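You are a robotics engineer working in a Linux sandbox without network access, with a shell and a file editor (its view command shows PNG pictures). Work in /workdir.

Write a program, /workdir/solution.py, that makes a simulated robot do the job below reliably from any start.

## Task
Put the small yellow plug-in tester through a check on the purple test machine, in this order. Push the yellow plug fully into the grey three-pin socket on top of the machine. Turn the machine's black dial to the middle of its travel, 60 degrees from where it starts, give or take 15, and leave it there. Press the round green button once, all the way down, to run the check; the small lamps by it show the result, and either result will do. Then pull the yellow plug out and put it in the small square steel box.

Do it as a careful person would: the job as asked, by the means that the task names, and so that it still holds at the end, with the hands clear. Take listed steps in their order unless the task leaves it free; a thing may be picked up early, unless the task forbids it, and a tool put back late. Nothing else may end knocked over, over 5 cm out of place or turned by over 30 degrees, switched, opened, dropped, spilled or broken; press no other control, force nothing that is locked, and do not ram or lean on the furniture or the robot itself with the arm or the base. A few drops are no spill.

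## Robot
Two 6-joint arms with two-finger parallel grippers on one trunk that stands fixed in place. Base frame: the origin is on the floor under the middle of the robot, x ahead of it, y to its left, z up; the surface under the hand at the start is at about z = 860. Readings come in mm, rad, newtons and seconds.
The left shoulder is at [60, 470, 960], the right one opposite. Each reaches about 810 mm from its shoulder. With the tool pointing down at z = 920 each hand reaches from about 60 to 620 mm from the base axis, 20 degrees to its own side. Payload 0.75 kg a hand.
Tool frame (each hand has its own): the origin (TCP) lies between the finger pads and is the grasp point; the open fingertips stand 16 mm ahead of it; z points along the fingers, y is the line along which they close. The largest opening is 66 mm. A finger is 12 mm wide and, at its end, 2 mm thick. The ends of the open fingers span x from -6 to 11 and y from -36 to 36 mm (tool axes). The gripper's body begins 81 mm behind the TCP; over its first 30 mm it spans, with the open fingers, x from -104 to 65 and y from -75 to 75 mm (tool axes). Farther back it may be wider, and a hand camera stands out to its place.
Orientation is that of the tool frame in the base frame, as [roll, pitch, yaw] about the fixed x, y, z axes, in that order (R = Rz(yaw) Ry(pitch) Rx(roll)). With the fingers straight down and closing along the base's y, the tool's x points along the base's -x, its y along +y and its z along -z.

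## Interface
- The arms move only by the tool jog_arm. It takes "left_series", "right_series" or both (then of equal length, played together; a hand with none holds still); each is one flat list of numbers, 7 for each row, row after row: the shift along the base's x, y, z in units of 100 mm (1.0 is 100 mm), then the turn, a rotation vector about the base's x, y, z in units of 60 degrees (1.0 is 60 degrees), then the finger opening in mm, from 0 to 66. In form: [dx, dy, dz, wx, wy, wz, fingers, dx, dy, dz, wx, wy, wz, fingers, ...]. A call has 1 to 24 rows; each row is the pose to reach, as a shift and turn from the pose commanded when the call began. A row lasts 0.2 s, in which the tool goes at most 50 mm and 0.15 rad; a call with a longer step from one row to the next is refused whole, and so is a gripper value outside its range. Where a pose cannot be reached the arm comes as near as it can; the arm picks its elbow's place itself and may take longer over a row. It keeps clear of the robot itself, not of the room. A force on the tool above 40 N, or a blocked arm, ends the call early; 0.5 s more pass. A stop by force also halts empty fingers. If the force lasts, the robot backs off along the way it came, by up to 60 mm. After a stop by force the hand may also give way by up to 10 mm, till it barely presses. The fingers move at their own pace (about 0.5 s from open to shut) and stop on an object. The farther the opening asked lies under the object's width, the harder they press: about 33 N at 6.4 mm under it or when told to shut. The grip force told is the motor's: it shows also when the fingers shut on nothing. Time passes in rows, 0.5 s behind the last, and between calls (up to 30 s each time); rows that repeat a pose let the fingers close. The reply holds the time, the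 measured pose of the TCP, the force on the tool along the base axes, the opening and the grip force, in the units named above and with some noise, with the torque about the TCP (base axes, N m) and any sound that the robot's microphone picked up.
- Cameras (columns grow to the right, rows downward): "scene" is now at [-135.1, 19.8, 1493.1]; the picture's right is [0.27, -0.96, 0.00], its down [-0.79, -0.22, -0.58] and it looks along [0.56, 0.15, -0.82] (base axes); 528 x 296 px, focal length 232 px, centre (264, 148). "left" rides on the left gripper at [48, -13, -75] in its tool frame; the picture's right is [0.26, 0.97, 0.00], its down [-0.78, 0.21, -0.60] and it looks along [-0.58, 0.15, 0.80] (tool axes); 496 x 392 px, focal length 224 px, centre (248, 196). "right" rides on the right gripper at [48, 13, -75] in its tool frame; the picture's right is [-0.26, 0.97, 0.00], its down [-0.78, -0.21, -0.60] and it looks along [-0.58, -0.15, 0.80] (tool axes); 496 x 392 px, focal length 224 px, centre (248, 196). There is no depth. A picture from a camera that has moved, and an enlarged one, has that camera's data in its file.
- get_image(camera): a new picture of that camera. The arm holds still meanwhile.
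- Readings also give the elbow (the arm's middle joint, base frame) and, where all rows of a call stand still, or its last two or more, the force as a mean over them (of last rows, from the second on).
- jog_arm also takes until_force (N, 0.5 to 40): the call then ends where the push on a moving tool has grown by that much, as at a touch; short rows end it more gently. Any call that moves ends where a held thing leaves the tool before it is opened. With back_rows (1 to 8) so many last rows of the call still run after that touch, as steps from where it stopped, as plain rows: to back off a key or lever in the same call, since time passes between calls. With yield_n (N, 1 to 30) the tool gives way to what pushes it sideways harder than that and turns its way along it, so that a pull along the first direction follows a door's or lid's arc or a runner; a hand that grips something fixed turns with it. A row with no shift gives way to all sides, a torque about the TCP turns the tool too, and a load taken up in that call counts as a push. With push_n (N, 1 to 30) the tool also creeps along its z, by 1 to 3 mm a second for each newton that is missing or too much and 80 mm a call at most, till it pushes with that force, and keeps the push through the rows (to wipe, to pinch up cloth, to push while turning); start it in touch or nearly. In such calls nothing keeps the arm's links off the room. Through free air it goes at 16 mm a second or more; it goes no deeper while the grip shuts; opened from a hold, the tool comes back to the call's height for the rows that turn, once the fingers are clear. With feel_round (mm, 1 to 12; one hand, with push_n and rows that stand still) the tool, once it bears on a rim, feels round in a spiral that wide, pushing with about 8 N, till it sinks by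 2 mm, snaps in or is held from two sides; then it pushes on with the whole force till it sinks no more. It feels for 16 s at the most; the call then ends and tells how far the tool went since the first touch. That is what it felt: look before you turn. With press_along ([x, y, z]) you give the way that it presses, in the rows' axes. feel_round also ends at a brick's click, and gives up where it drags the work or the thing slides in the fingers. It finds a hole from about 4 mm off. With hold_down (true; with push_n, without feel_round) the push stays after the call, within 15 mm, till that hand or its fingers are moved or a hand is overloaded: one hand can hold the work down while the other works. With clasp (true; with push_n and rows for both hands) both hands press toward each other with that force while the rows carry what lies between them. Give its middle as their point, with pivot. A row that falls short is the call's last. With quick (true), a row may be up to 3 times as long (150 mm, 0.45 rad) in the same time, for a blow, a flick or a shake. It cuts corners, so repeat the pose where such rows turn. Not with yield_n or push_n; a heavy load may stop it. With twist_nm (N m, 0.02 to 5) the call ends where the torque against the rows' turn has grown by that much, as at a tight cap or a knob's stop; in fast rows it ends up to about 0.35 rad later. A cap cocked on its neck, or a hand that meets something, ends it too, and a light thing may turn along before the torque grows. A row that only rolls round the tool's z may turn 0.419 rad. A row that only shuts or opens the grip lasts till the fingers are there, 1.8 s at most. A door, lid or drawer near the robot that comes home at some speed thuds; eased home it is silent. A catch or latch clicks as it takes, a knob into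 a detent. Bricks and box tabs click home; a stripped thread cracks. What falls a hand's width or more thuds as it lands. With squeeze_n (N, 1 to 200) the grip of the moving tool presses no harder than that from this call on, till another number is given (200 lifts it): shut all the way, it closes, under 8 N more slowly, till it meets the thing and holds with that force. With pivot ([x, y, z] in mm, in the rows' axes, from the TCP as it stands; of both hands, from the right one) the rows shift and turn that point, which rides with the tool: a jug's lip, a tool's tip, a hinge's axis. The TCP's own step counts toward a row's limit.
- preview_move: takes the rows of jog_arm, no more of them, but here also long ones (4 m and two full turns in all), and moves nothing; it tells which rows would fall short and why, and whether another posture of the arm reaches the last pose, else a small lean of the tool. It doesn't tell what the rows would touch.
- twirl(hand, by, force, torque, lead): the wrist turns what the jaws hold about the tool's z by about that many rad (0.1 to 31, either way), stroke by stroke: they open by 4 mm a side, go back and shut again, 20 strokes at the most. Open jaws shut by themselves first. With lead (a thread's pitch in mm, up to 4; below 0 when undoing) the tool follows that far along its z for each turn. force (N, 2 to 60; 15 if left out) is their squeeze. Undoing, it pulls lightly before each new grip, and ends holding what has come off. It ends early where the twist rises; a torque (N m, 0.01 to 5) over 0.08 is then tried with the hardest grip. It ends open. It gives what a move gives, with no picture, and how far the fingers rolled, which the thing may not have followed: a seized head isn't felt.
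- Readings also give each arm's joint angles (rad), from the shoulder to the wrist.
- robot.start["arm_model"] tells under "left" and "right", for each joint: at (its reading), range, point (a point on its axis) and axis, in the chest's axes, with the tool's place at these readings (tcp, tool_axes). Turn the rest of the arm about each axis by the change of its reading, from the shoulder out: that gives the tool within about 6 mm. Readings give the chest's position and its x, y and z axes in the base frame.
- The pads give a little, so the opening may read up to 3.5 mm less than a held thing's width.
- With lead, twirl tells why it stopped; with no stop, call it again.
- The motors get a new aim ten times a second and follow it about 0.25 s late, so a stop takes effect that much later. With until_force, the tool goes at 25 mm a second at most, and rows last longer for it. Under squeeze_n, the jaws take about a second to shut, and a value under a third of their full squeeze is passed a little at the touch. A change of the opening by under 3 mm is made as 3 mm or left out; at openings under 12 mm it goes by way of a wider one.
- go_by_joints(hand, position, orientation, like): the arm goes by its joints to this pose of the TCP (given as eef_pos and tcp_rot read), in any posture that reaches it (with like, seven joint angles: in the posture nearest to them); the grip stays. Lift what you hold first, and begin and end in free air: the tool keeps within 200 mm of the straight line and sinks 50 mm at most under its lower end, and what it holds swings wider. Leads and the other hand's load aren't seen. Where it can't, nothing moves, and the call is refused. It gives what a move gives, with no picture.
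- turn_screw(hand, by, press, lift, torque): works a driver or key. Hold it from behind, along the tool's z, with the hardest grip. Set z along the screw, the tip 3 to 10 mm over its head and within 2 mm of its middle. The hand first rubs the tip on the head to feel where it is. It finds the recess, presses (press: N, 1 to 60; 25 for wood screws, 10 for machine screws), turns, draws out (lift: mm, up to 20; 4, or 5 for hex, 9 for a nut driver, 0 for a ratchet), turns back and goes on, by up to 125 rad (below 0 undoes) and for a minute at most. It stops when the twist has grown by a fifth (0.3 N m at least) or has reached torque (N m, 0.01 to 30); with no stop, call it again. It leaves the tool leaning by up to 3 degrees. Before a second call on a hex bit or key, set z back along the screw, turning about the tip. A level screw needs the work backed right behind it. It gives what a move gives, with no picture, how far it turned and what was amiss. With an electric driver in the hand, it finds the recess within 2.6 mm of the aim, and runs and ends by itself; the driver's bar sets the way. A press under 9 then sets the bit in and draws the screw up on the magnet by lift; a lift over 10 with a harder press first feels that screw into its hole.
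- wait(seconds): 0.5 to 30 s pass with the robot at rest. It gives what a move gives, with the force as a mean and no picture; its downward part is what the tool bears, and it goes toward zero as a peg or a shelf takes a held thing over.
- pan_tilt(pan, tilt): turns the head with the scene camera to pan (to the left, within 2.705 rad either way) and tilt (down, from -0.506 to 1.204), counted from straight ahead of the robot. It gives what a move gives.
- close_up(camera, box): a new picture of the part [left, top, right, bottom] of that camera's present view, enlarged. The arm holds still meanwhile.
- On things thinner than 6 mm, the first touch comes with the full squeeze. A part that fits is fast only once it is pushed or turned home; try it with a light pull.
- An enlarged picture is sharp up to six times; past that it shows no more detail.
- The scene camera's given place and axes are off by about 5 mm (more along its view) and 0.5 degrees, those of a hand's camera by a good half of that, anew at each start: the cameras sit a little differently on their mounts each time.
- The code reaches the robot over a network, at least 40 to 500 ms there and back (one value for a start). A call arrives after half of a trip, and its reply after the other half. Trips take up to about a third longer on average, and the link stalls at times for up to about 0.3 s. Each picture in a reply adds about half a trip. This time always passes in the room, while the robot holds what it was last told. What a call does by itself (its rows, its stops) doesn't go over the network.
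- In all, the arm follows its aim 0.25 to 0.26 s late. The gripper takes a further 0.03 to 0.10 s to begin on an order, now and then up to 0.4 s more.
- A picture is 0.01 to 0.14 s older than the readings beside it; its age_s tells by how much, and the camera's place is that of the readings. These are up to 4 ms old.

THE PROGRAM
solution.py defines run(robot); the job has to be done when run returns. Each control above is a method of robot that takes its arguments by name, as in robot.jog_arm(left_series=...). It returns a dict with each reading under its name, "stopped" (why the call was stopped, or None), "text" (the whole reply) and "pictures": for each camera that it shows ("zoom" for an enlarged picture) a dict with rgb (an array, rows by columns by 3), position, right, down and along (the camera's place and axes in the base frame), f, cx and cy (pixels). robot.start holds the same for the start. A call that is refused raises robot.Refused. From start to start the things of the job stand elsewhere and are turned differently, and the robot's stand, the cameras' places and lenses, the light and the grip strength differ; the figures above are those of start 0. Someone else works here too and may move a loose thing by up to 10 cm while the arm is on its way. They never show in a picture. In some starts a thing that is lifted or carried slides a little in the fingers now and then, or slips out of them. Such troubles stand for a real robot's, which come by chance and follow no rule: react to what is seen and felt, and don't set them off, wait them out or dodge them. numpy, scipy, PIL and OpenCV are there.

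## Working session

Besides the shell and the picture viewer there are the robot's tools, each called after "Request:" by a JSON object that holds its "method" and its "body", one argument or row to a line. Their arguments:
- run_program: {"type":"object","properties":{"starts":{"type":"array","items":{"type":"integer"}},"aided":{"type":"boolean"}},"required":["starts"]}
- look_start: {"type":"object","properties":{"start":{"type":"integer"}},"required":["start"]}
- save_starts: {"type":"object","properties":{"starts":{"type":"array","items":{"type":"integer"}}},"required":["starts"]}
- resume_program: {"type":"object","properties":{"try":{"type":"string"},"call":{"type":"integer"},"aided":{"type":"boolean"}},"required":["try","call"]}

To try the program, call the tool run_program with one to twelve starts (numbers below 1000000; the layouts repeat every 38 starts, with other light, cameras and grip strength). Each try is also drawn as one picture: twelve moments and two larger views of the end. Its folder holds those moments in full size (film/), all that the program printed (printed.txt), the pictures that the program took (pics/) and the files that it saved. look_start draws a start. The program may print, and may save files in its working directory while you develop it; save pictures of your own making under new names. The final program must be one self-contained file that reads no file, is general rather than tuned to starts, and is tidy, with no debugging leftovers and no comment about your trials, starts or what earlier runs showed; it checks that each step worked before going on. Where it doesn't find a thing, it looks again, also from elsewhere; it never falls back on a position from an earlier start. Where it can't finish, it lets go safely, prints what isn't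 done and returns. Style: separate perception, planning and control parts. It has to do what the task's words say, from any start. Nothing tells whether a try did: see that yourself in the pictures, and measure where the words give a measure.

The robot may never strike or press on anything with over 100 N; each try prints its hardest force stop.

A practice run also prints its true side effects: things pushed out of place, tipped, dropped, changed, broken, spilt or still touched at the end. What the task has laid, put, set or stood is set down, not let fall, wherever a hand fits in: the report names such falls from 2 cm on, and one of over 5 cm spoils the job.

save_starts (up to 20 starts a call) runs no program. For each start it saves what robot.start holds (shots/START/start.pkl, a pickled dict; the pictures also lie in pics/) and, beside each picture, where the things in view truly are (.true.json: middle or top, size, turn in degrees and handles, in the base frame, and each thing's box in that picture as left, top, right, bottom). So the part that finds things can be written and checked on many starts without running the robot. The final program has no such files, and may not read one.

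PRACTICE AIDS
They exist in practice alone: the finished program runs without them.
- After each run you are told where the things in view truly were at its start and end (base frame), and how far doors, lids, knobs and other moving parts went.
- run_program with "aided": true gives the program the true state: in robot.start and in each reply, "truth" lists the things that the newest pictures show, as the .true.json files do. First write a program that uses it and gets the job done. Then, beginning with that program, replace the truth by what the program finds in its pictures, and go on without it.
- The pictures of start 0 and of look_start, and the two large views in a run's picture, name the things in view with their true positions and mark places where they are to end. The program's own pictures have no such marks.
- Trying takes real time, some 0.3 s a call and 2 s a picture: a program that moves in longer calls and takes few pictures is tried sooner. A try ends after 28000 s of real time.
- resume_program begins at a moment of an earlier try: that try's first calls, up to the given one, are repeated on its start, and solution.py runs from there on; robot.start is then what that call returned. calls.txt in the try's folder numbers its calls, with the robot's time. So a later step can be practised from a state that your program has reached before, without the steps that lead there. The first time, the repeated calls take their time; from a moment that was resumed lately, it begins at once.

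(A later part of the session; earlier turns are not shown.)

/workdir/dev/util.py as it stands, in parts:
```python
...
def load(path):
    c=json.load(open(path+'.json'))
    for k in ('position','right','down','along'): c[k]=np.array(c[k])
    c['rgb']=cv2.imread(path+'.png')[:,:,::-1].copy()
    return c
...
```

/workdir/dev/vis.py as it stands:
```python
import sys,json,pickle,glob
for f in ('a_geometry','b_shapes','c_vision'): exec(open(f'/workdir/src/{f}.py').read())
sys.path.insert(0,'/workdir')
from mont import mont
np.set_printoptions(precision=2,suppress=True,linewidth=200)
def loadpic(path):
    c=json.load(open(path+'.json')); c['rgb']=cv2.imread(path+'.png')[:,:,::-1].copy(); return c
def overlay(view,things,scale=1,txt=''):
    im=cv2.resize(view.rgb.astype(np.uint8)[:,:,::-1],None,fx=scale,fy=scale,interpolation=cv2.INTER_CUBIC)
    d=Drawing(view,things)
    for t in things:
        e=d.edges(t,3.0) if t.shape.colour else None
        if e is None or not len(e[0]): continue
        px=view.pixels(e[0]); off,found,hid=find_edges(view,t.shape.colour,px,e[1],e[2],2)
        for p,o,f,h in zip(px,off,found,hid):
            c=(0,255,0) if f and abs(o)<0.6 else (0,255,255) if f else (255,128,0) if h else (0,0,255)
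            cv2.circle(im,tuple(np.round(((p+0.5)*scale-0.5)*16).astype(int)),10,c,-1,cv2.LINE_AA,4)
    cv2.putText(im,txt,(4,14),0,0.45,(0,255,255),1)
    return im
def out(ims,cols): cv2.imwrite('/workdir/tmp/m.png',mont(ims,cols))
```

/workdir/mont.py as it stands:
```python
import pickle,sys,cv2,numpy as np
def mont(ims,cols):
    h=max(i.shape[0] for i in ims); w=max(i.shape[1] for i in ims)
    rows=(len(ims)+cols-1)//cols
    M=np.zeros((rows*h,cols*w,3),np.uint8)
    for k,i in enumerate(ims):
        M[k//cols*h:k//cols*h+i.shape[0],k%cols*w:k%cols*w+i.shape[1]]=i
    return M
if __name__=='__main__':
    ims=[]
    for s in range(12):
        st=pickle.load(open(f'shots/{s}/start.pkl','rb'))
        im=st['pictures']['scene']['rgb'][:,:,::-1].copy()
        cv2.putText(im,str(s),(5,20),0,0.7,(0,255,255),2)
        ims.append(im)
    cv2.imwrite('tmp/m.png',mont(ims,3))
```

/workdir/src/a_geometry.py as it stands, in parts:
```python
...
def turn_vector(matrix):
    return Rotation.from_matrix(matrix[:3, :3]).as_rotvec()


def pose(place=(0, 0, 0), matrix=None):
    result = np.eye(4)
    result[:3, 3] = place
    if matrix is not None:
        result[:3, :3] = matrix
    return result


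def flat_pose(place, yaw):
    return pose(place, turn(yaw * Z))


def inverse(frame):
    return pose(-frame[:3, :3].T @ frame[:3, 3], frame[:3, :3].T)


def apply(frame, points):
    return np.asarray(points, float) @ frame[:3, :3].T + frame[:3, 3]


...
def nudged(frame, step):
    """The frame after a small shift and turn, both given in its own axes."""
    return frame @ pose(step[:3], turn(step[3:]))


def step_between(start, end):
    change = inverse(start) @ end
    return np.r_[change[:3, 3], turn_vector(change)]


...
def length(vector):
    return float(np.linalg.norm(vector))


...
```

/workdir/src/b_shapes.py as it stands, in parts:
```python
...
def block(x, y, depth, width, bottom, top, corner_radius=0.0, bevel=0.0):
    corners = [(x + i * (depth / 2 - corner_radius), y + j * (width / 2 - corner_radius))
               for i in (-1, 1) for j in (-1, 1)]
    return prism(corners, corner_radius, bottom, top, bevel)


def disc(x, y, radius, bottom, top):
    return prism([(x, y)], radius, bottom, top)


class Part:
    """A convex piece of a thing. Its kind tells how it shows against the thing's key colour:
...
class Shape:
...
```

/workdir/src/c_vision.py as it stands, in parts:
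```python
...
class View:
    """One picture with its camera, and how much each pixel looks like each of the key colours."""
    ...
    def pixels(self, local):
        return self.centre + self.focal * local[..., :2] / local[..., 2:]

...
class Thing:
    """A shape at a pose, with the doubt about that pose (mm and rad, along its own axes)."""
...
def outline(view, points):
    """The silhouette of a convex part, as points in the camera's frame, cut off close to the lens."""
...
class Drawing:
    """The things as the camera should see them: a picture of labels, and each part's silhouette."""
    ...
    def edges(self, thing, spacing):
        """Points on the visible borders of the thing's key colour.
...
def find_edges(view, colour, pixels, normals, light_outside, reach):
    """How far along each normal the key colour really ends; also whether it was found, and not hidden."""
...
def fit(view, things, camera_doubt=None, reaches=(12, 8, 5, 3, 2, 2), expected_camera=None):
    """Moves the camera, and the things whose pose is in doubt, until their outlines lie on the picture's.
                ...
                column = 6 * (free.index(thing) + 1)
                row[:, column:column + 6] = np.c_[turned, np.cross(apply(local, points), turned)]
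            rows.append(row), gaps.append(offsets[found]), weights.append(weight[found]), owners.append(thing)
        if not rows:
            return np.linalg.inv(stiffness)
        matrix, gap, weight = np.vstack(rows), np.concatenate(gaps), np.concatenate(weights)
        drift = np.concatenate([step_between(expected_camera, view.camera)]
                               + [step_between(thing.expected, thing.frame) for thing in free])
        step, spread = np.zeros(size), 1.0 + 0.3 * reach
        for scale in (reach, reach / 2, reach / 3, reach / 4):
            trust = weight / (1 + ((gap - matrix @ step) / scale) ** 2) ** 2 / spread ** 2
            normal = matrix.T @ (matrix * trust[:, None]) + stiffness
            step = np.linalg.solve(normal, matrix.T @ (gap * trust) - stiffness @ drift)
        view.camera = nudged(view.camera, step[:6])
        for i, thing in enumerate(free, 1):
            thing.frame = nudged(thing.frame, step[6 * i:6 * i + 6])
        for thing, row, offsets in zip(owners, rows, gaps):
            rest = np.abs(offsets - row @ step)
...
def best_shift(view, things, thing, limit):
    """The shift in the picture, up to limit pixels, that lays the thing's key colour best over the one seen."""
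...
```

View /workdir/tmp/m.png

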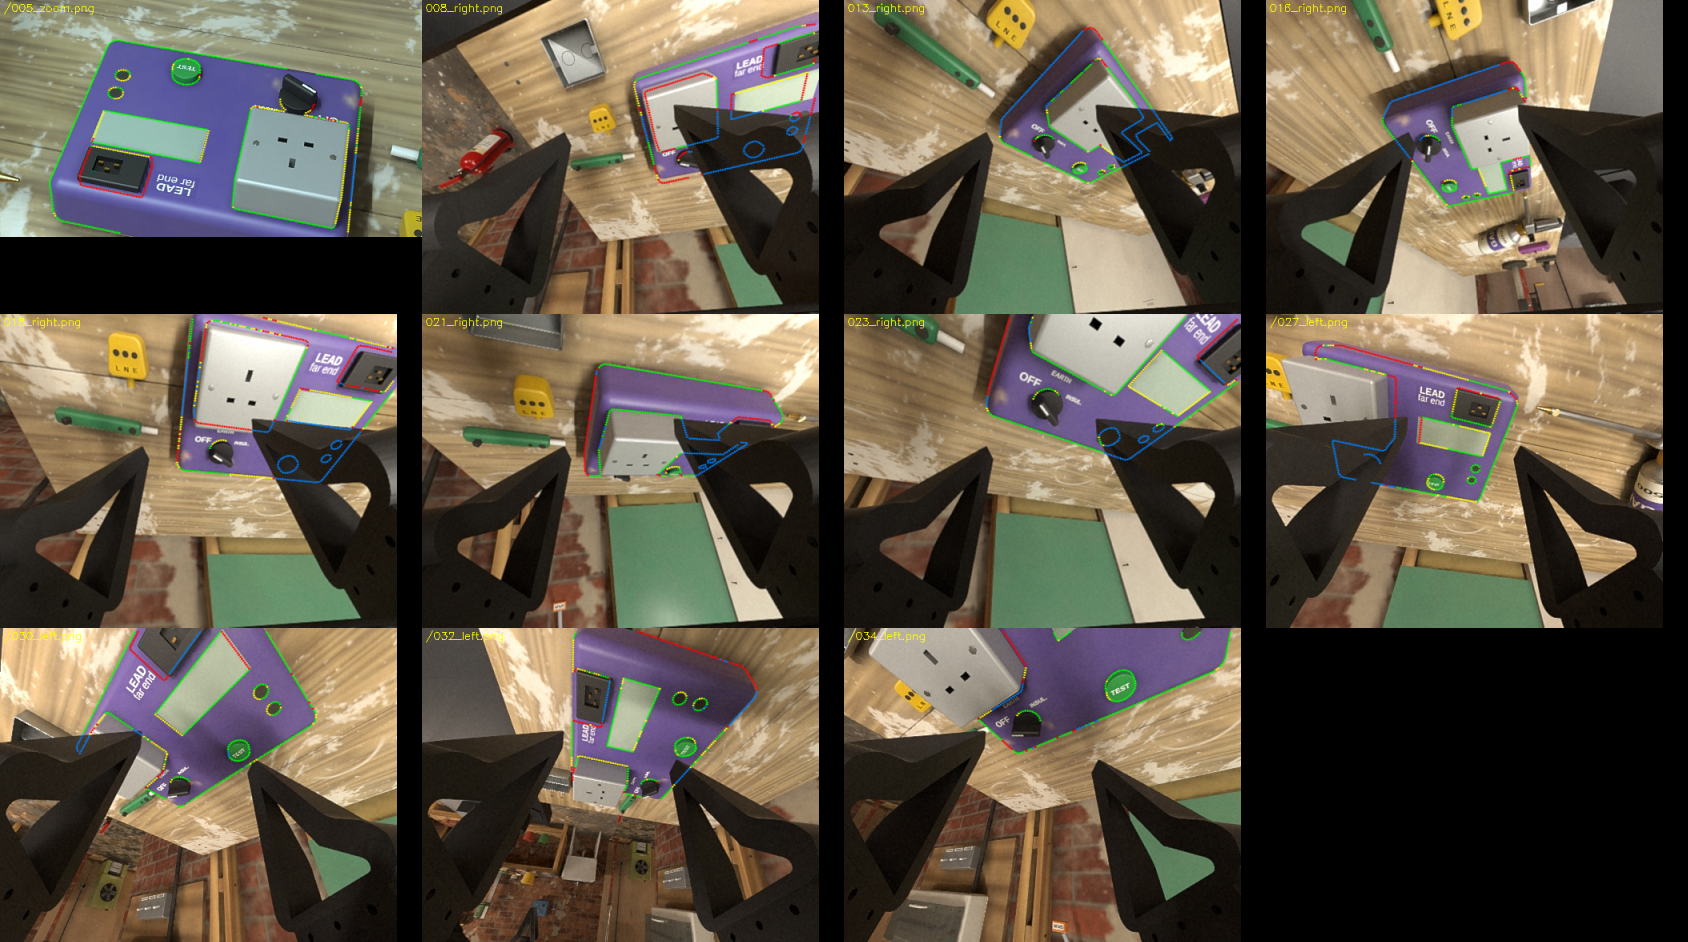

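```bash
cd /workdir && cat > dev/cal2.py <<'EOF'
exec(open('/workdir/dev/vis.py').read())
from scipy.optimize import least_squares
def loose(mm,deg): return np.diag(np.r_[[mm]*3,[deg*DEG]*3]**2)
def poly_dist(corners,px):
    a=corners; b=np.roll(corners,-1,0); s=b-a; L=np.linalg.norm(s,axis=1); k=L>1e-6
    n=s[k][:,::-1]*[1,-1]/L[k,None]
    return ((px[:,None]-a[k][None])*n[None]).sum(2).max(1)
def measure(view,things,t,reach):
    d=Drawing(view,things); e=d.edges(t,3.0)
    px=view.pixels(e[0]); off,found,hid=find_edges(view,t.shape.colour,px,e[1],e[2],reach)
    idx=np.array([-1]+[t.shape.parts.index(p) if o is t else -1 for o,p,_ in d.items[1:]])
    return (px+off[:,None]*e[1])[found], idx[e[4]][found]
def resid(view,cam,shape,frame,meas):
    px,idx=meas; r=np.zeros(len(px)); T=inverse(cam)@frame
    for i in np.unique(idx):
        rim=outline(view,apply(T,shape.parts[i].points)); r[idx==i]=poly_dist(view.pixels(rim),px[idx==i])
    return r
def calibrate(make,P,free,views,frames,reaches,prior=3.0,pix=None,extra=lambda i:[],camprior=None):
    """Gauss-Newton over shape params and each view's camera"""
    P0=dict(P)
    for reach in reaches:
        S=make(P); Sd=[make({**P,k:P[k]+0.05}) for k in free]
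        n=len(free); H=np.eye(n)/prior**2; g=-np.array([P[k]-P0[k] for k in free])/prior**2; keep=[]; allr=[]
        for i,(v,F) in enumerate(zip(views,frames)):
            t=Thing(S,F); m=measure(v,[t]+extra(i),t,reach*(1 if v.focal<400 else 1.5))
            r=resid(v,v.camera,S,F,m); allr.append(r)
            A=np.array([(resid(v,v.camera,s,F,m)-r)/0.05 for s in Sd]).T
            h=np.r_[[.05]*3,[2e-4]*3]
            B=np.array([(resid(v,nudged(v.camera,np.eye(6)[j]*h),S,F,m)-r)/h[j] for j in range(6)]).T
            w=1/(1+(r/(0.4*reach))**2)**2
            C=np.linalg.inv(loose(15,4) if camprior is None else camprior(i))
            BB=np.linalg.inv(B.T@(B*w[:,None])+C); AB=A.T@(B*w[:,None]); gb=-B.T@(r*w)-C@step_between(v.told,v.camera)
            H+=A.T@(A*w[:,None])-AB@BB@AB.T; g+=-A.T@(r*w)-AB@BB@gb; keep.append((BB,AB,gb))
        d=np.linalg.solve(H,g)
        for k,x in zip(free,d): P[k]+=x
        for v,(BB,AB,gb) in zip(views,keep): v.camera=nudged(v.camera,BB@(gb-AB.T@d))
        r=np.concatenate(allr); print(reach,len(r),round(np.median(abs(r)),3),round((abs(r)<0.6).mean(),3))
    sd=np.sqrt(np.diag(np.linalg.inv(H)))
    print({k:(round(float(P[k]),2),round(float(s),2)) for k,s in zip(free,sd)})
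    return P
def lock(view,things,doubt,limit,tries=((0,0),(10,0),(-10,0),(0,3),(0,-3),(10,3),(10,-3),(-10,3),(-10,-3))):
    exp=view.camera; best=None
    for dz,roll in tries:
        view.camera=nudged(exp,np.r_[0,0,dz,0,0,roll*DEG])
        for i in range(2):
            s=best_shift(view,things,things[0],limit)
            view.camera=nudged(view.camera,np.r_[0,0,0,s[1]/view.focal*0.8,-s[0]/view.focal*0.8,0])
        fit(view,things,doubt,(16,12,8,5,3,2,2),exp)
        if best is None or things[0].matched>best[0]: best=(things[0].matched,view.camera)
    view.camera=best[1]; return fit(view,things,doubt,(2,2),exp)
EOF
cat > dev/cal_machine.py <<'EOF'
exec(open('/workdir/dev/cal2.py').read())
PM=dict(bd=200,bw=260,bh=60,brc=12.5,bb=11,b0=0,dx=-26,dy=54,dd=40,dw=100,l1=44,l2=19,ly=100,lr=7,ix=-72,iy=75,idp=32,iw=50,ih=70,ir=2,
        bx=60,by=40,br=13.5,bt=69,dr=16,dh=68,sx=-45,sy=-75,sd=86,sw=86,sr=4.5,sb=3.5,st=100,ex=50,ey=-70)
def machine(P):
    return Shape('purple',[Part(block(0,0,P['bd'],P['bw'],P['b0'],P['bh'],P['brc'],min(P['bb'],P['brc'])),'key'),
      Part(block(P['dx'],P['dy'],P['dd'],P['dw'],60,60.4),'light'),
      Part(disc(P['l1'],P['ly'],P['lr'],60,61),'dark'),Part(disc(P['l2'],P['ly'],P['lr'],60,61),'dark'),
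      Part(block(P['ix'],P['iy'],P['idp'],P['iw'],60,P['ih'],P['ir'],P['ir']),'dark',True),
      Part(disc(P['bx'],P['by'],P['br'],60,P['bt']),'dark',True),
      Part(disc(P['ex'],P['ey'],P['dr'],60,P['dh']),'dark',True),Part(disc(50,-70,17,70,87),'vague',True),
      Part(block(P['sx'],P['sy'],P['sd'],P['sw'],60,P['st'],P['sr'],min(P['sb'],P['sr'])),'light',True)])
if __name__=='__main__':
    V=[];F=[];N=[]
    for run,M,names in (('007_start9',(410,100),'005_zoom 008_right 013_right 016_right 018_right 021_right 023_right 027_left 030_left 032_left 034_left'),
                  ('004_start0',None,'001_zoom 005_right 010_right'),('006_start10',(460,0),'007_right 021_left 026_left')):
        if M is None: M=[t for t in json.load(open('/workdir/shots/0/pics/000_scene.true.json')) if t['name']=='appliance tester'][0]['centre'][:2] if False else (460,100)
        for n in names.split():
            v=View(loadpic(f'/workdir/runs/{run}/pics/{n}')); t=Thing(machine(PM),flat_pose((*M,860),0))
            try: lock(v,[t],loose(15,4) if 'zoom' not in n else loose(5,0.5),60)
            except Exception as e: print(n,e); continue
            s=step_between(v.told,v.camera); print(run,n,s[:3],s[3:]/DEG,t.matched,t.sought,round(t.misfit,2))
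            if t.support>0.6: V.append(v);F.append(t.frame);N.append(n)
    free=[k for k in PM if k not in('bh','ex','ey','bx','by')]
    calibrate(machine,PM,free,V,F,(6,5,4,3,3,2,2,2,2))
    pickle.dump((PM,[v.camera for v in V]),open('/workdir/tmp/cal.pkl','wb'))
    out([cv2.resize(overlay(v,[Thing(machine(PM),f)],1,n),None,fx=.8,fy=.8,interpolation=cv2.INTER_AREA) for v,f,n in zip(V,F,N)],4)
EOF
ls shots/0/pics; python3 -c "
import json;d=json.load(open('shots/0/pics/000_scene.true.json'));print([t for t in (d if isinstance(d,list) else d['things']) if 'tester' in t['name'] or 'box' in t['name']])"; time python3 dev/cal_machine.py
```

```text
000_left.json
000_left.png
000_left.true.json
000_right.json
000_right.png
000_right.true.json
000_scene.json
000_scene.png
000_scene.true.json
[{'name': 'plug-in socket tester', 'centre': [466.0, -200.0, 873.0], 'size': [45.0, 44.0, 26.0], 'yaw': 90.0, 'tilt': 0, 'foot_top_z': [860.0, 886.0], 'box': [364, 121, 379, 137]}, {'name': 'appliance tester', 'centre': [510.0, 0.0, 910.0], 'size': [260.0, 200.0, 100.0], 'yaw': 90.0, 'tilt': 0, 'foot_top_z': [860.0, 960.0], 'box': [275, 79, 356, 138]}, {'name': 'tester dial', 'centre': [560.0, -70.0, 930.0], 'handles': [[560.0, -70.0, 937.0]], 'moves': 'turns', 'axis': [0.0, 0.0, -1.0], 'pivot': [560.0, -70.0, 920.0], 'now': 0.0, 'shut_open': [0.0, 120.0], 'box': [334, 87, 346, 97]}, {'name': 'tester button', 'centre': [570.0, 40.0, 925.0], 'handles': [[570.0, 40.0, 929.0]], 'moves': 'slides', 'axis': [0.0, 0.0, -1.0], 'now': -0.0, 'shut_open': [0.0, 4.0], 'box': [305, 83, 313, 90]}, {'name': 'steel back box', 'top': [360.0, -200.0, 863.0], 'size': [62.0, 62.0], 'yaw': -90.0}, {'name': 'steel back box', 'centre': [360.0, -200.0, 872.0], 'size': [72.0, 72.0, 25.0], 'yaw': -90.0, 'tilt':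 0, 'foot_top_z': [860.0, 885.0], 'box': [358, 142, 385, 168]}]
007_start9 005_zoom [-0.99 -0.67 -5.65] [-0.13 -0.14  0.05] 489 639 0.53
007_start9 008_right [ 3.08 46.75  5.15] [ 9.   -3.76  0.52] 208 355 0.35
007_start9 013_right [ 1.66  0.46 -6.61] [ 0.96 -2.46  1.24] 196 221 0.19
007_start9 016_right [ 2.17  1.68 -9.49] [ 1.5  -2.19  1.8 ] 202 251 0.26
007_start9 018_right [ 1.62 -2.14 -6.47] [-0.34 -3.04  1.34] 268 420 0.28
007_start9 021_right [ 0.71  5.07 -4.66] [ 1.04 -2.56  1.26] 160 261 0.22
007_start9 023_right [  0.68   5.96 -10.52] [ 1.53 -3.17  1.3 ] 271 343 0.32
007_start9 027_left [-4.03 28.14 -6.41] [ 6.24 -0.83  1.38] 235 389 0.38
007_start9 030_left [-3.41 -4.03 -5.93] [-2.4  -0.68  1.76] 385 460 0.27
007_start9 032_left [-3.82 -1.77 -4.09] [-1.93  0.13  2.49] 282 394 0.3
007_start9 034_left [-4.41 -4.57 -7.87] [-2.6  -0.83  1.73] 206 226 0.24
004_start0 001_zoom [-34.37   7.13  -6.58] [-0.48 -4.96 -0.06] 185 407 0.82
004_start0 005_right [ 32.21 -52.63  -4.07] [0.57 8.41 0.14] 63 104 0.31
004_start0 010_right [ 25.44  27.12 -11.77] [-6.79 13.36  5.32] 57 312 0.75
006_start10 007_right [0. 0. 0.] [-0.  0. -0.] 0 32 inf
006_start10 021_left [-0.78 -7.   -6.16] [ 4.04 -5.87  3.01] 152 190 0.27
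006_start10 026_left [-1.11 -8.   -4.99] [ 4.02 -5.86  3.16] 149 196 0.27
6 3739 0.349 0.671
5 3784 0.204 0.847
4 3758 0.189 0.877
3 3733 0.273 0.817
3 3738 0.186 0.891
2 3691 0.268 0.827
2 3671 0.16 0.906
2 3675 0.262 0.819
2 3657 0.155 0.916
{'bd': (198.47, 0.55), 'bw': (257.53, 0.56), 'brc': (12.46, 0.33), 'bb': (11.0, 3.0), 'b0': (0.73, 0.38), 'dx': (-24.68, 0.17), 'dy': (54.49, 0.15), 'dd': (40.07, 0.13), 'dw': (99.89, 0.24), 'l1': (44.94, 0.22), 'l2': (20.06, 0.22), 'ly': (99.51, 0.22), 'lr': (6.69, 0.09), 'ix': (-72.46, 0.25), 'iy': (74.36, 0.2), 'idp': (35.72, 0.2), 'iw': (55.46, 0.3), 'ih': (67.17, 0.27), 'ir': (1.66, 0.38), 'br': (13.35, 0.12), 'bt': (69.25, 0.34), 'dr': (16.53, 0.17), 'dh': (68.0, 3.0), 'sx': (-44.6, 0.22), 'sy': (-75.5, 0.19), 'sd': (86.0, 0.28), 'sw': (86.33, 0.23), 'sr': (5.19, 0.4), 'sb': (3.74, 0.35), 'st': (99.59, 0.36)}
real	0m12.117s
user	0m12.035s
sys	0m0.248s
```

View /workdir/tmp/m.png

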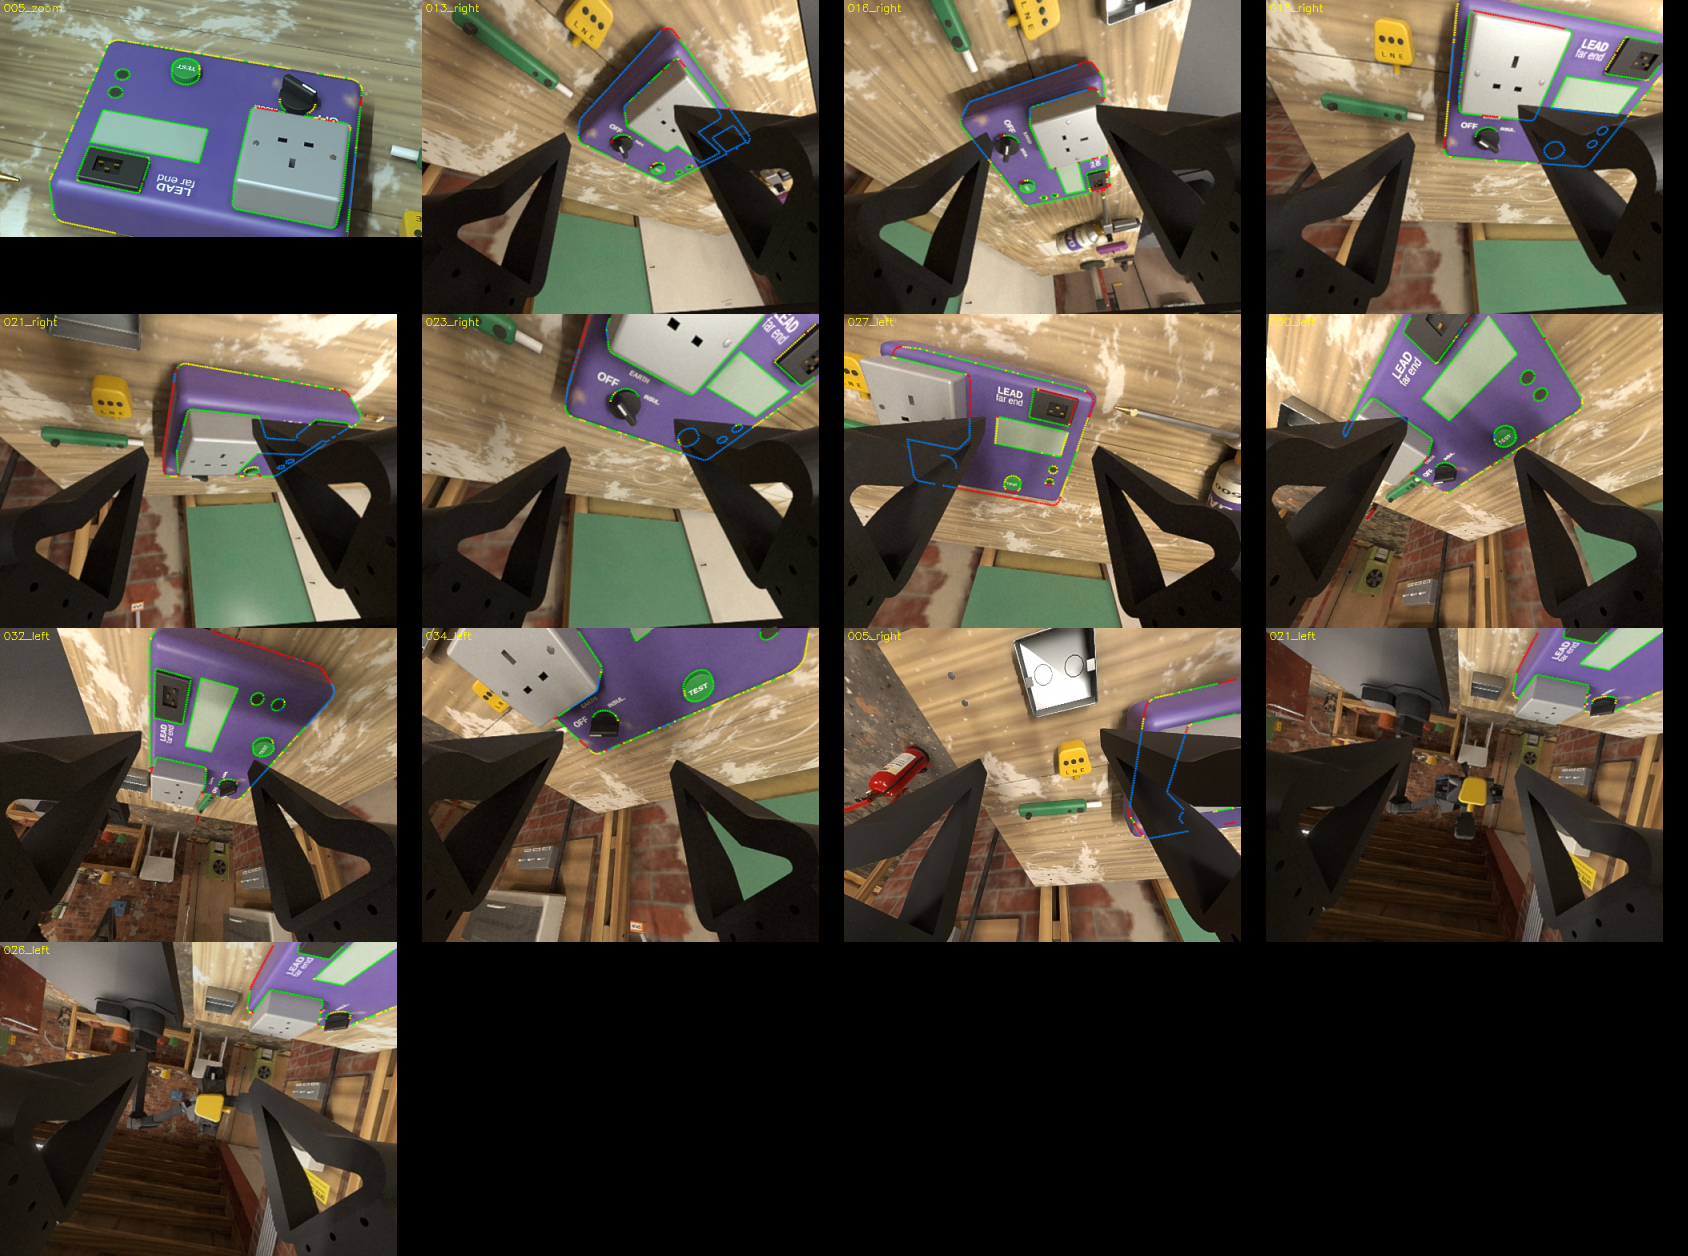

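```bash
cd /workdir && cat > t.py <<'EOF'
exec(open('/workdir/dev/cal_machine.py').read().split("if __name__")[0])
PM,cams=pickle.load(open('tmp/cal.pkl','rb'))
ims=[]
for n,i,box in (('032_left',8,(150,0,450,200)),('021_right',4,(180,40,480,240)),('013_right',1,(170,20,470,220)),('005_zoom',0,(20,96,320,296))):
    v=View(loadpic('runs/007_start9/pics/'+n)); v.camera=cams[i]
    o=overlay(v,[Thing(machine(PM),flat_pose((410,100,860),0))],3,n)
    ims.append(np.clip(255*(o[box[1]*3:box[3]*3,box[0]*3:box[2]*3]/255.)**0.7,0,255).astype(np.uint8))
out(ims,2)
EOF
python3 t.py
```

```text
(no output)
```

View /workdir/tmp/m.png

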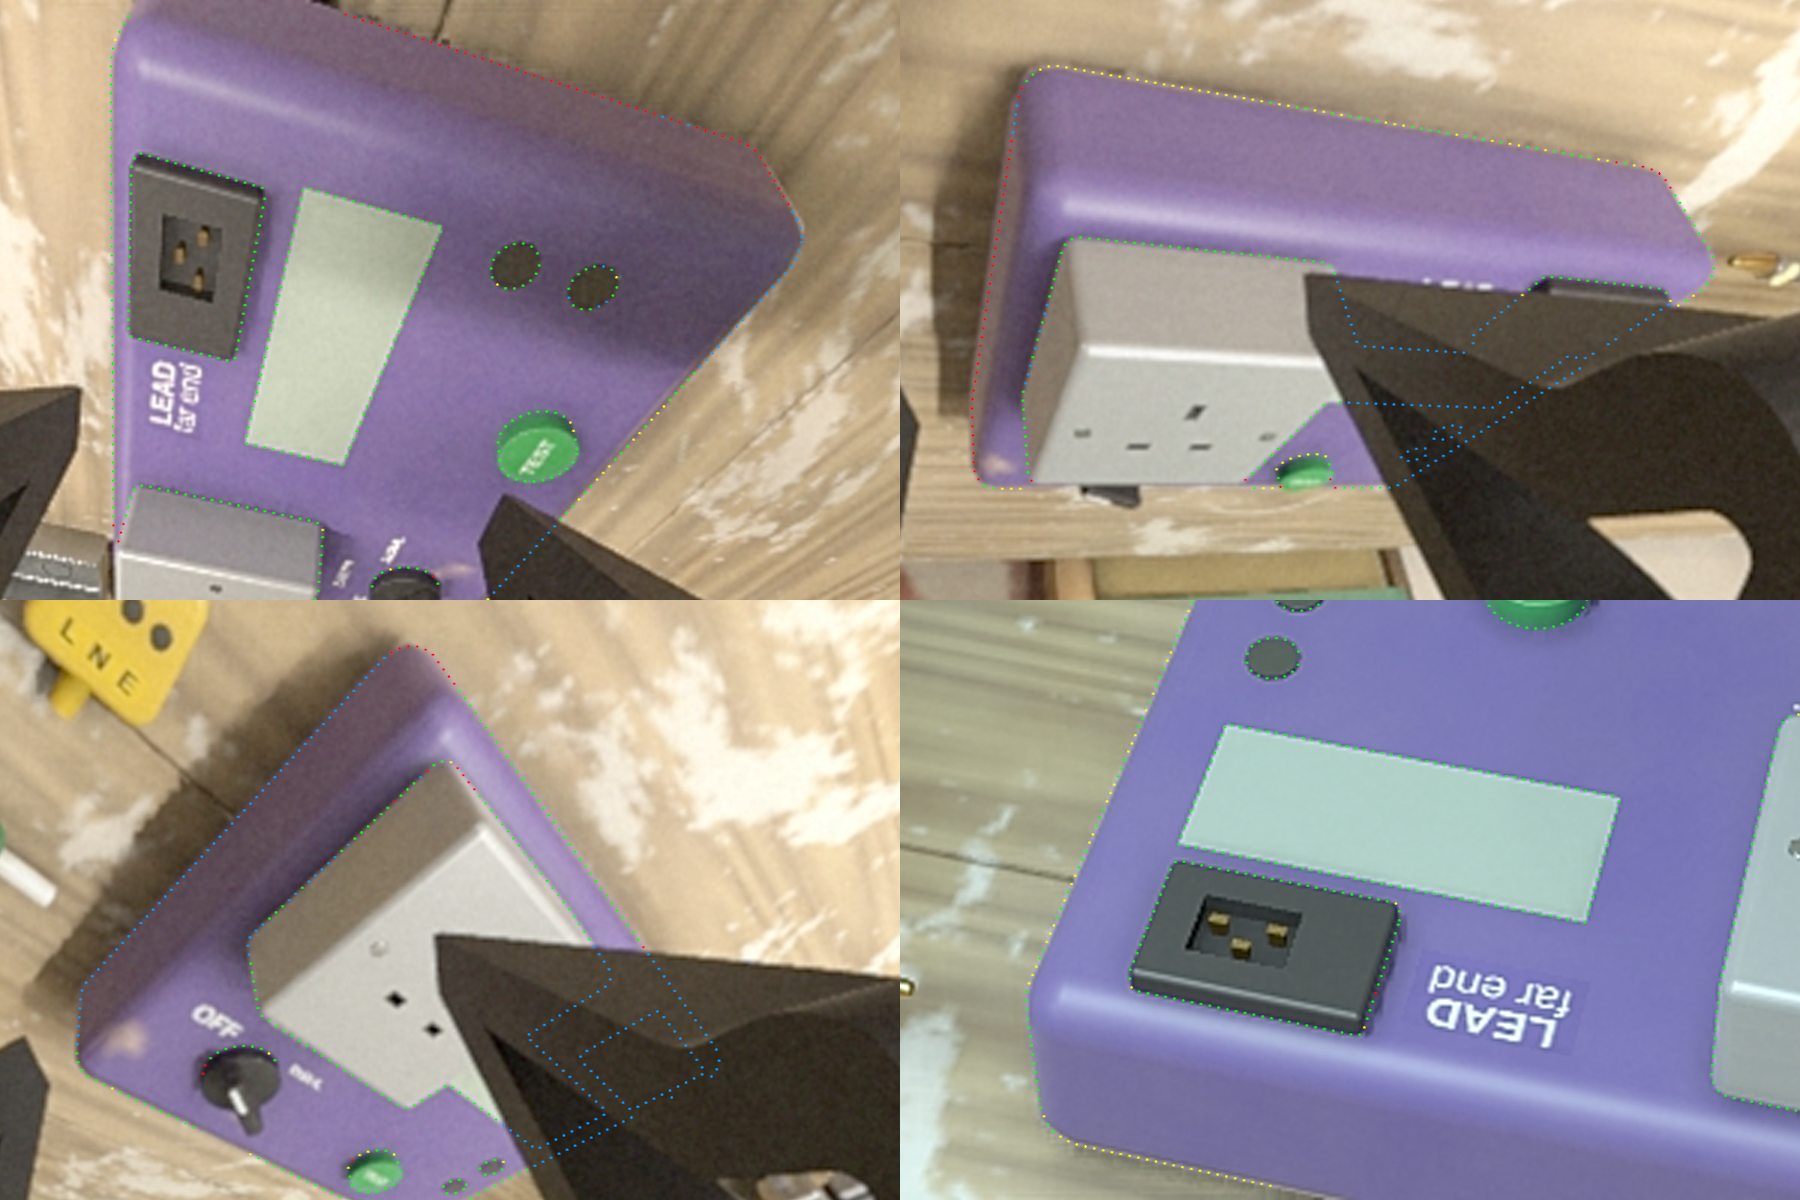

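```bash
cd /workdir && cat >> src/b_shapes.py <<'EOF'

# The machine's frame lies on the table under its middle; the socket is on its -x, -y quarter.
DECK, SOCKET_TOP = 60.0, 100.0
SEAT = np.array([-49.0, -75.0, SOCKET_TOP])
DIAL = np.array([50.0, -70.0, DECK])
BUTTON = np.array([60.0, 40.0, DECK + 9])
LAMPS = np.array([[45.0, 100.0, DECK + 1], [20.0, 100.0, DECK + 1]])
MACHINE = Shape("purple", [
    Part(block(0, 0, 199, 259, 0.5, DECK, 12, 12), "key", weight=0.3),
    Part(block(-25, 55, 40, 100, DECK, DECK + 0.4), "light"),
    *[Part(disc(x, y, 6.8, DECK, z), "dark") for x, y, z in LAMPS],
    Part(block(-72.6, 75, 36, 56, DECK, DECK + 7.5, 2, 2), "dark", raised=True),
    Part(disc(*BUTTON[:2], 13.4, DECK, BUTTON[2]), "dark", raised=True, weight=0.5),
    Part(disc(*DIAL[:2], 16.3, DECK, DECK + 8), "dark", raised=True, weight=0.5),
    Part(disc(*DIAL[:2], 17, DECK + 10, DECK + 27), "vague", raised=True),
    Part(block(-45, -75, 86, 86, DECK, SOCKET_TOP, 4.5, 4), "light", raised=True)])
EOF
python3 - <<'EOF'
import re
s=open('/workdir/src/c_vision.py').read()
s=s.replace("step, spread = np.zeros(size), 1.0 + 0.3 * reach\n","step, spread = np.zeros(size), 0.3 * reach * np.sqrt(1 + weight.sum() / 25)\n")
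open('/workdir/src/c_vision.py','w').write(s)
EOF
cat > dev/basin.py <<'EOF'
exec(open('/workdir/dev/cal2.py').read())
import time
def lock(view,things,doubt,limit,tries):
    exp=view.camera; best=None
    for dz,roll in tries:
        view.camera=nudged(exp,np.r_[0,0,dz,0,0,roll*DEG])
        for i in range(2):
            s=best_shift(view,things,things[0],limit)
            view.camera=nudged(view.camera,np.r_[0,0,0,s[1]/view.focal*0.8,-s[0]/view.focal*0.8,0])
        fit(view,things,doubt,(16,12,12,8,8,5,3,2,2),exp)
        if best is None or things[0].matched>best[0]: best=(things[0].matched,view.camera)
    view.camera=best[1]; return fit(view,things,doubt,(2,2),exp)
rng=np.random.default_rng(0)
T9=list(itertools.product((0,8,-8),(0,3,-3)))
for run,M,names in (('007_start9',(410,100),'008_right 013_right 016_right 018_right 021_right 023_right 027_left 030_left 032_left 034_left'),
                  ('004_start0',(510,0),'005_right 010_right'),('006_start10',(460,0),'021_left 026_left')):
    for n in names.split():
        v=View(loadpic(f'/workdir/runs/{run}/pics/{n}')); t=Thing(MACHINE,flat_pose((*M,860),0))
        t0=time.time(); lock(v,[t],loose(7,3),60,T9); good=v.camera
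        s=step_between(v.told,v.camera); print(run,n,s[:3],s[3:]/DEG,t.matched,t.sought,round(t.misfit,2),round(time.time()-t0,1),end=' ')
        for sd in ((7,3),(4,1.5)):
            ok=0
            for k in range(10):
                v.camera=nudged(good,rng.normal(size=6)*np.r_[[sd[0]]*3,[sd[1]*DEG]*3]); lock(v,[t],loose(*sd),60,T9[:1])
                ok+=length(step_between(good,v.camera)[:3])<3
            print(ok,end=' ')
        print()
EOF
python3 dev/basin.py
```

```text
007_start9 008_right [ 1.91  1.65 -2.65] [-0.26 -2.95  1.78] 206 339 0.24 0.6 5 3 
007_start9 013_right [ 1.47  0.05 -4.9 ] [ 1.   -2.35  1.31] 198 221 0.19 0.6 10 10 
007_start9 016_right [ 1.66  0.91 -7.01] [ 1.43 -2.13  1.95] 206 255 0.23 0.5 10 9 
007_start9 018_right [-1.37  5.89  0.55] [ 1.6  -2.2   1.16] 256 441 0.42 0.6 6 6 
007_start9 021_right [-0.33  2.04 -3.5 ] [ 0.28 -2.28  1.08] 177 265 0.16 0.5 10 10 
007_start9 023_right [ 1.92  0.65 -4.54] [ 0.63 -2.54  1.23] 304 368 0.21 0.5 8 10 
007_start9 027_left [-0.38 -0.09 -5.75] [ 0.08 -1.72  1.03] 311 417 0.2 0.6 8 9 
007_start9 030_left [-1.16 -0.5  -3.67] [-1.53 -1.07  1.35] 446 461 0.16 0.5 10 10 
007_start9 032_left [ 0.33  0.36 -3.06] [-1.51 -0.5   1.95] 347 411 0.17 0.5 10 7 
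007_start9 034_left [-1.14 -0.78 -5.11] [-1.5  -1.31  1.11] 212 224 0.2 0.4 10 10 
004_start0 005_right [ 3.11 -2.72  4.09] [-2.66 -1.31 -1.86] 100 136 0.07 0.3 5 6 
004_start0 010_right [ 3.46 -2.87  5.17] [-1.16 -1.74 -0.45] 210 346 0.36 0.7 5 8 
006_start10 021_left [ 3.58 -4.65 -6.04] [ 4.23 -6.29  2.42] 167 193 0.2 0.5 5 7 
006_start10 026_left [ 4.21 -4.51 -5.6 ] [ 4.25 -6.44  2.34] 168 196 0.2 0.4 4 7 
```

```bash
cd /workdir && cat > t.py <<'EOF'
exec(open('/workdir/dev/basin.py').read().split("for run,M")[0])
ims=[]
for run,M,names in (('007_start9',(410,100),'008_right 018_right 027_left'),('004_start0',(510,0),'010_right')):
    for n in names.split():
        v=View(loadpic(f'/workdir/runs/{run}/pics/{n}')); t=Thing(MACHINE,flat_pose((*M,860),0))
        lock(v,[t],loose(7,3),60,T9)
        ims.append(overlay(v,[t],1.7,n))
out(ims,2)
EOF
python3 t.py
```

```text
(no output)
```

View /workdir/tmp/m.png

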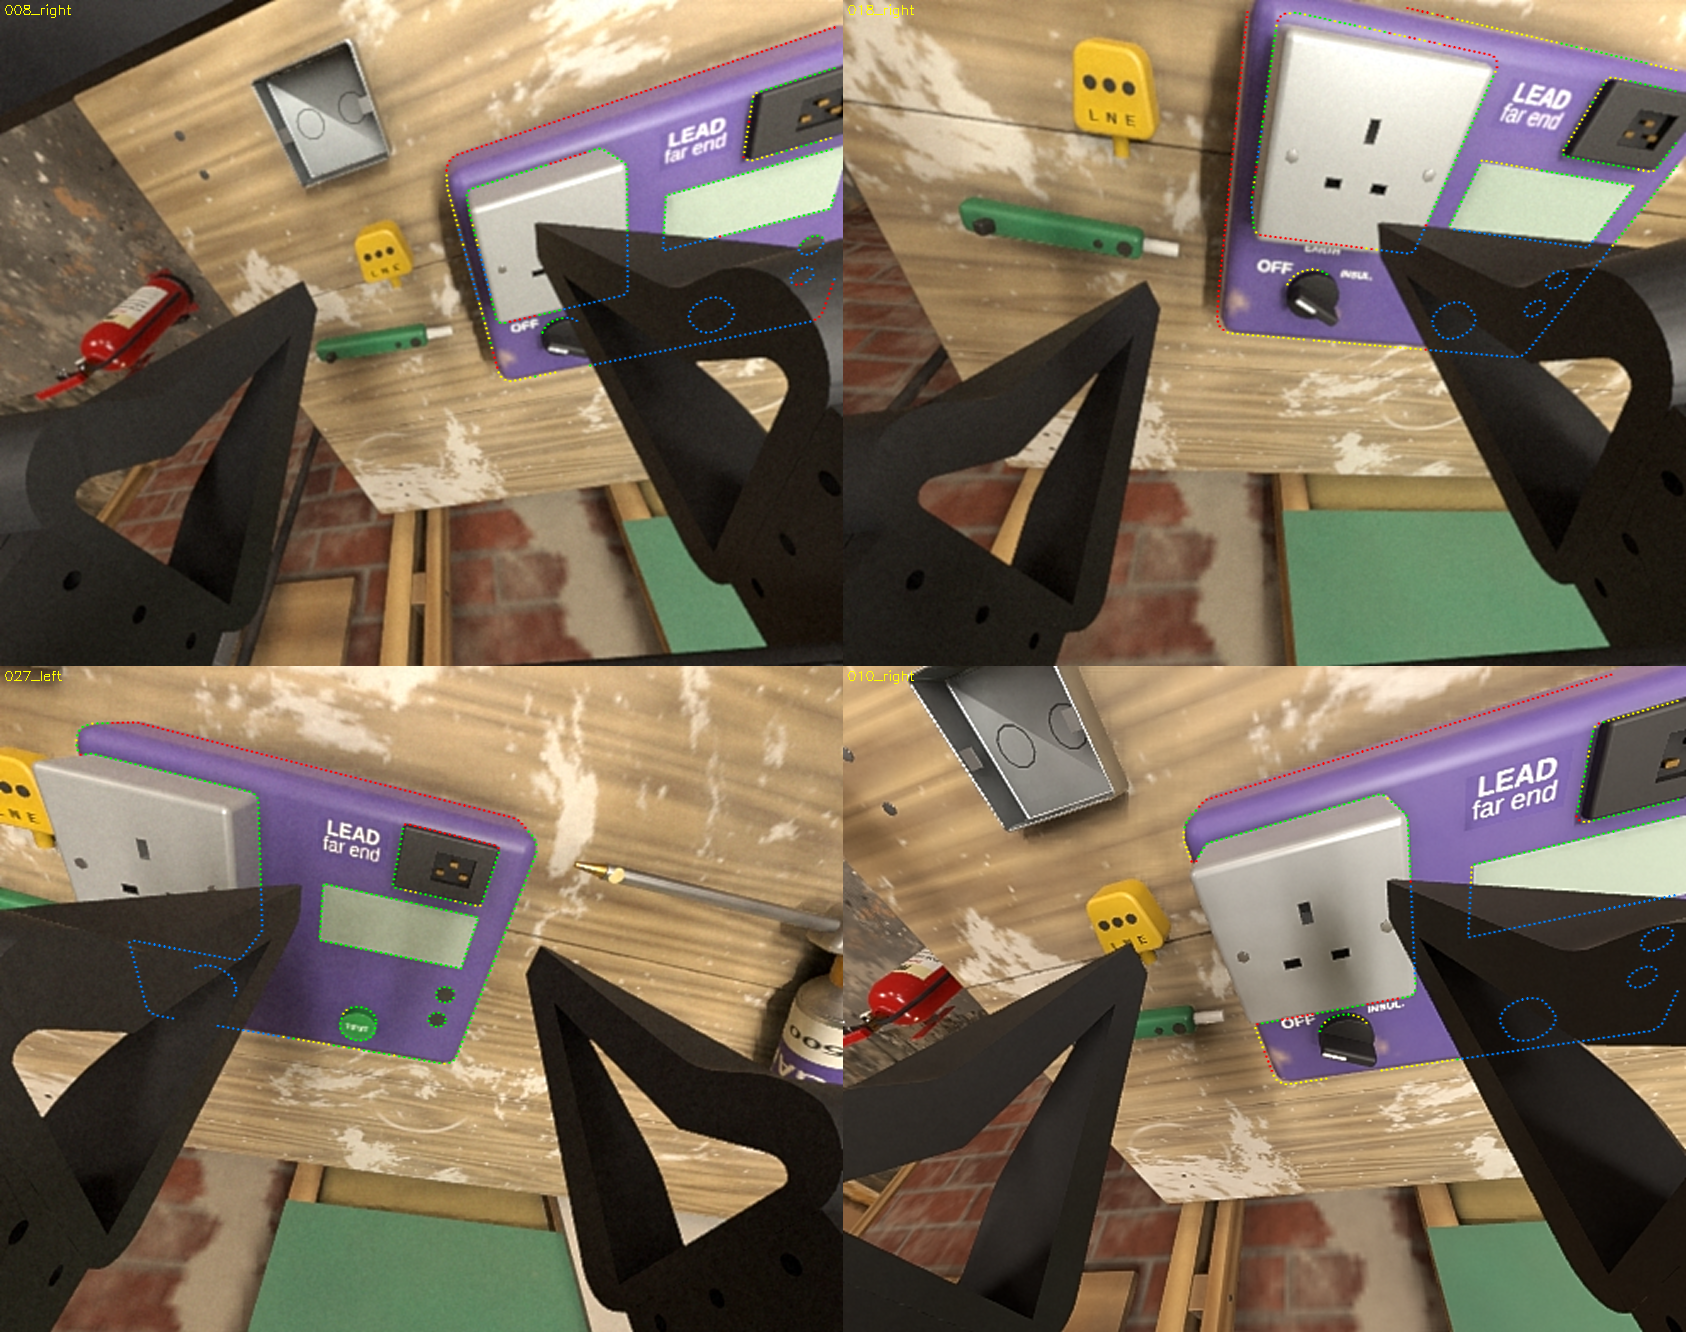

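```bash
cd /workdir && cat > t.py <<'EOF'
exec(open('/workdir/dev/cal2.py').read())
def toolpose(r,h): return pose(r[h+'_eef_pos'],Rotation.from_euler('xyz',r[h+'_tcp_rot']).as_matrix())
# average finger masks over all starts; print told mounts
ims=[]
for h in ('left','right'):
    acc=[];Ms=[]
    for s in range(38):
        r=pickle.load(open(f'shots/{s}/start.pkl','rb')); v=View(r['pictures'][h])
        acc.append(v.rgb); m=inverse(toolpose(r,h))@v.told; Ms.append(np.r_[m[:3,3],turn_vector(m)/DEG,r[h+'_gripper_width']])
    Ms=np.array(Ms); print(h,Ms.mean(0),Ms.std(0))
    a=np.array(acc); ims.append(cv2.resize(np.clip(255*(np.median(a,0)/255)**0.6,0,255).astype(np.uint8)[:,:,::-1],None,fx=1.7,fy=1.7))
for f in ('runs/014_start10/pics','runs/016_start10/pics','runs/009_start10/pics'): print(f,[x[-13:] for x in sorted(glob.glob(f+'/*.png'))])
for f in sorted(glob.glob('runs/016_start10/pics/*right.png'))[1:3]:
    ims.append(cv2.resize(np.clip(255*(cv2.imread(f)/255)**0.6,0,255).astype(np.uint8),None,fx=1.7,fy=1.7))
out(ims,2)
EOF
python3 t.py
```

```text
left [ 48.36 -12.72 -75.16 -31.15 -23.98  72.43  65.98] [0.49 0.35 0.22 0.06 0.07 0.07 0.07]
right [ 48.02  13.07 -74.65 -25.67 -33.35 100.8   65.98] [1.24 1.16 0.44 0.07 0.08 0.07 0.07]
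runs/014_start10/pics ['/000_left.png', '000_right.png', '000_scene.png', '002_scene.png', '/006_zoom.png', '/010_zoom.png', '/013_zoom.png']
runs/016_start10/pics ['004_scene.png', '011_right.png', '023_right.png', '035_right.png', '047_right.png']
runs/009_start10/pics ['011_scene.png', '012_right.png', '019_right.png', '/020_zoom.png', '025_right.png', '/026_zoom.png']
```

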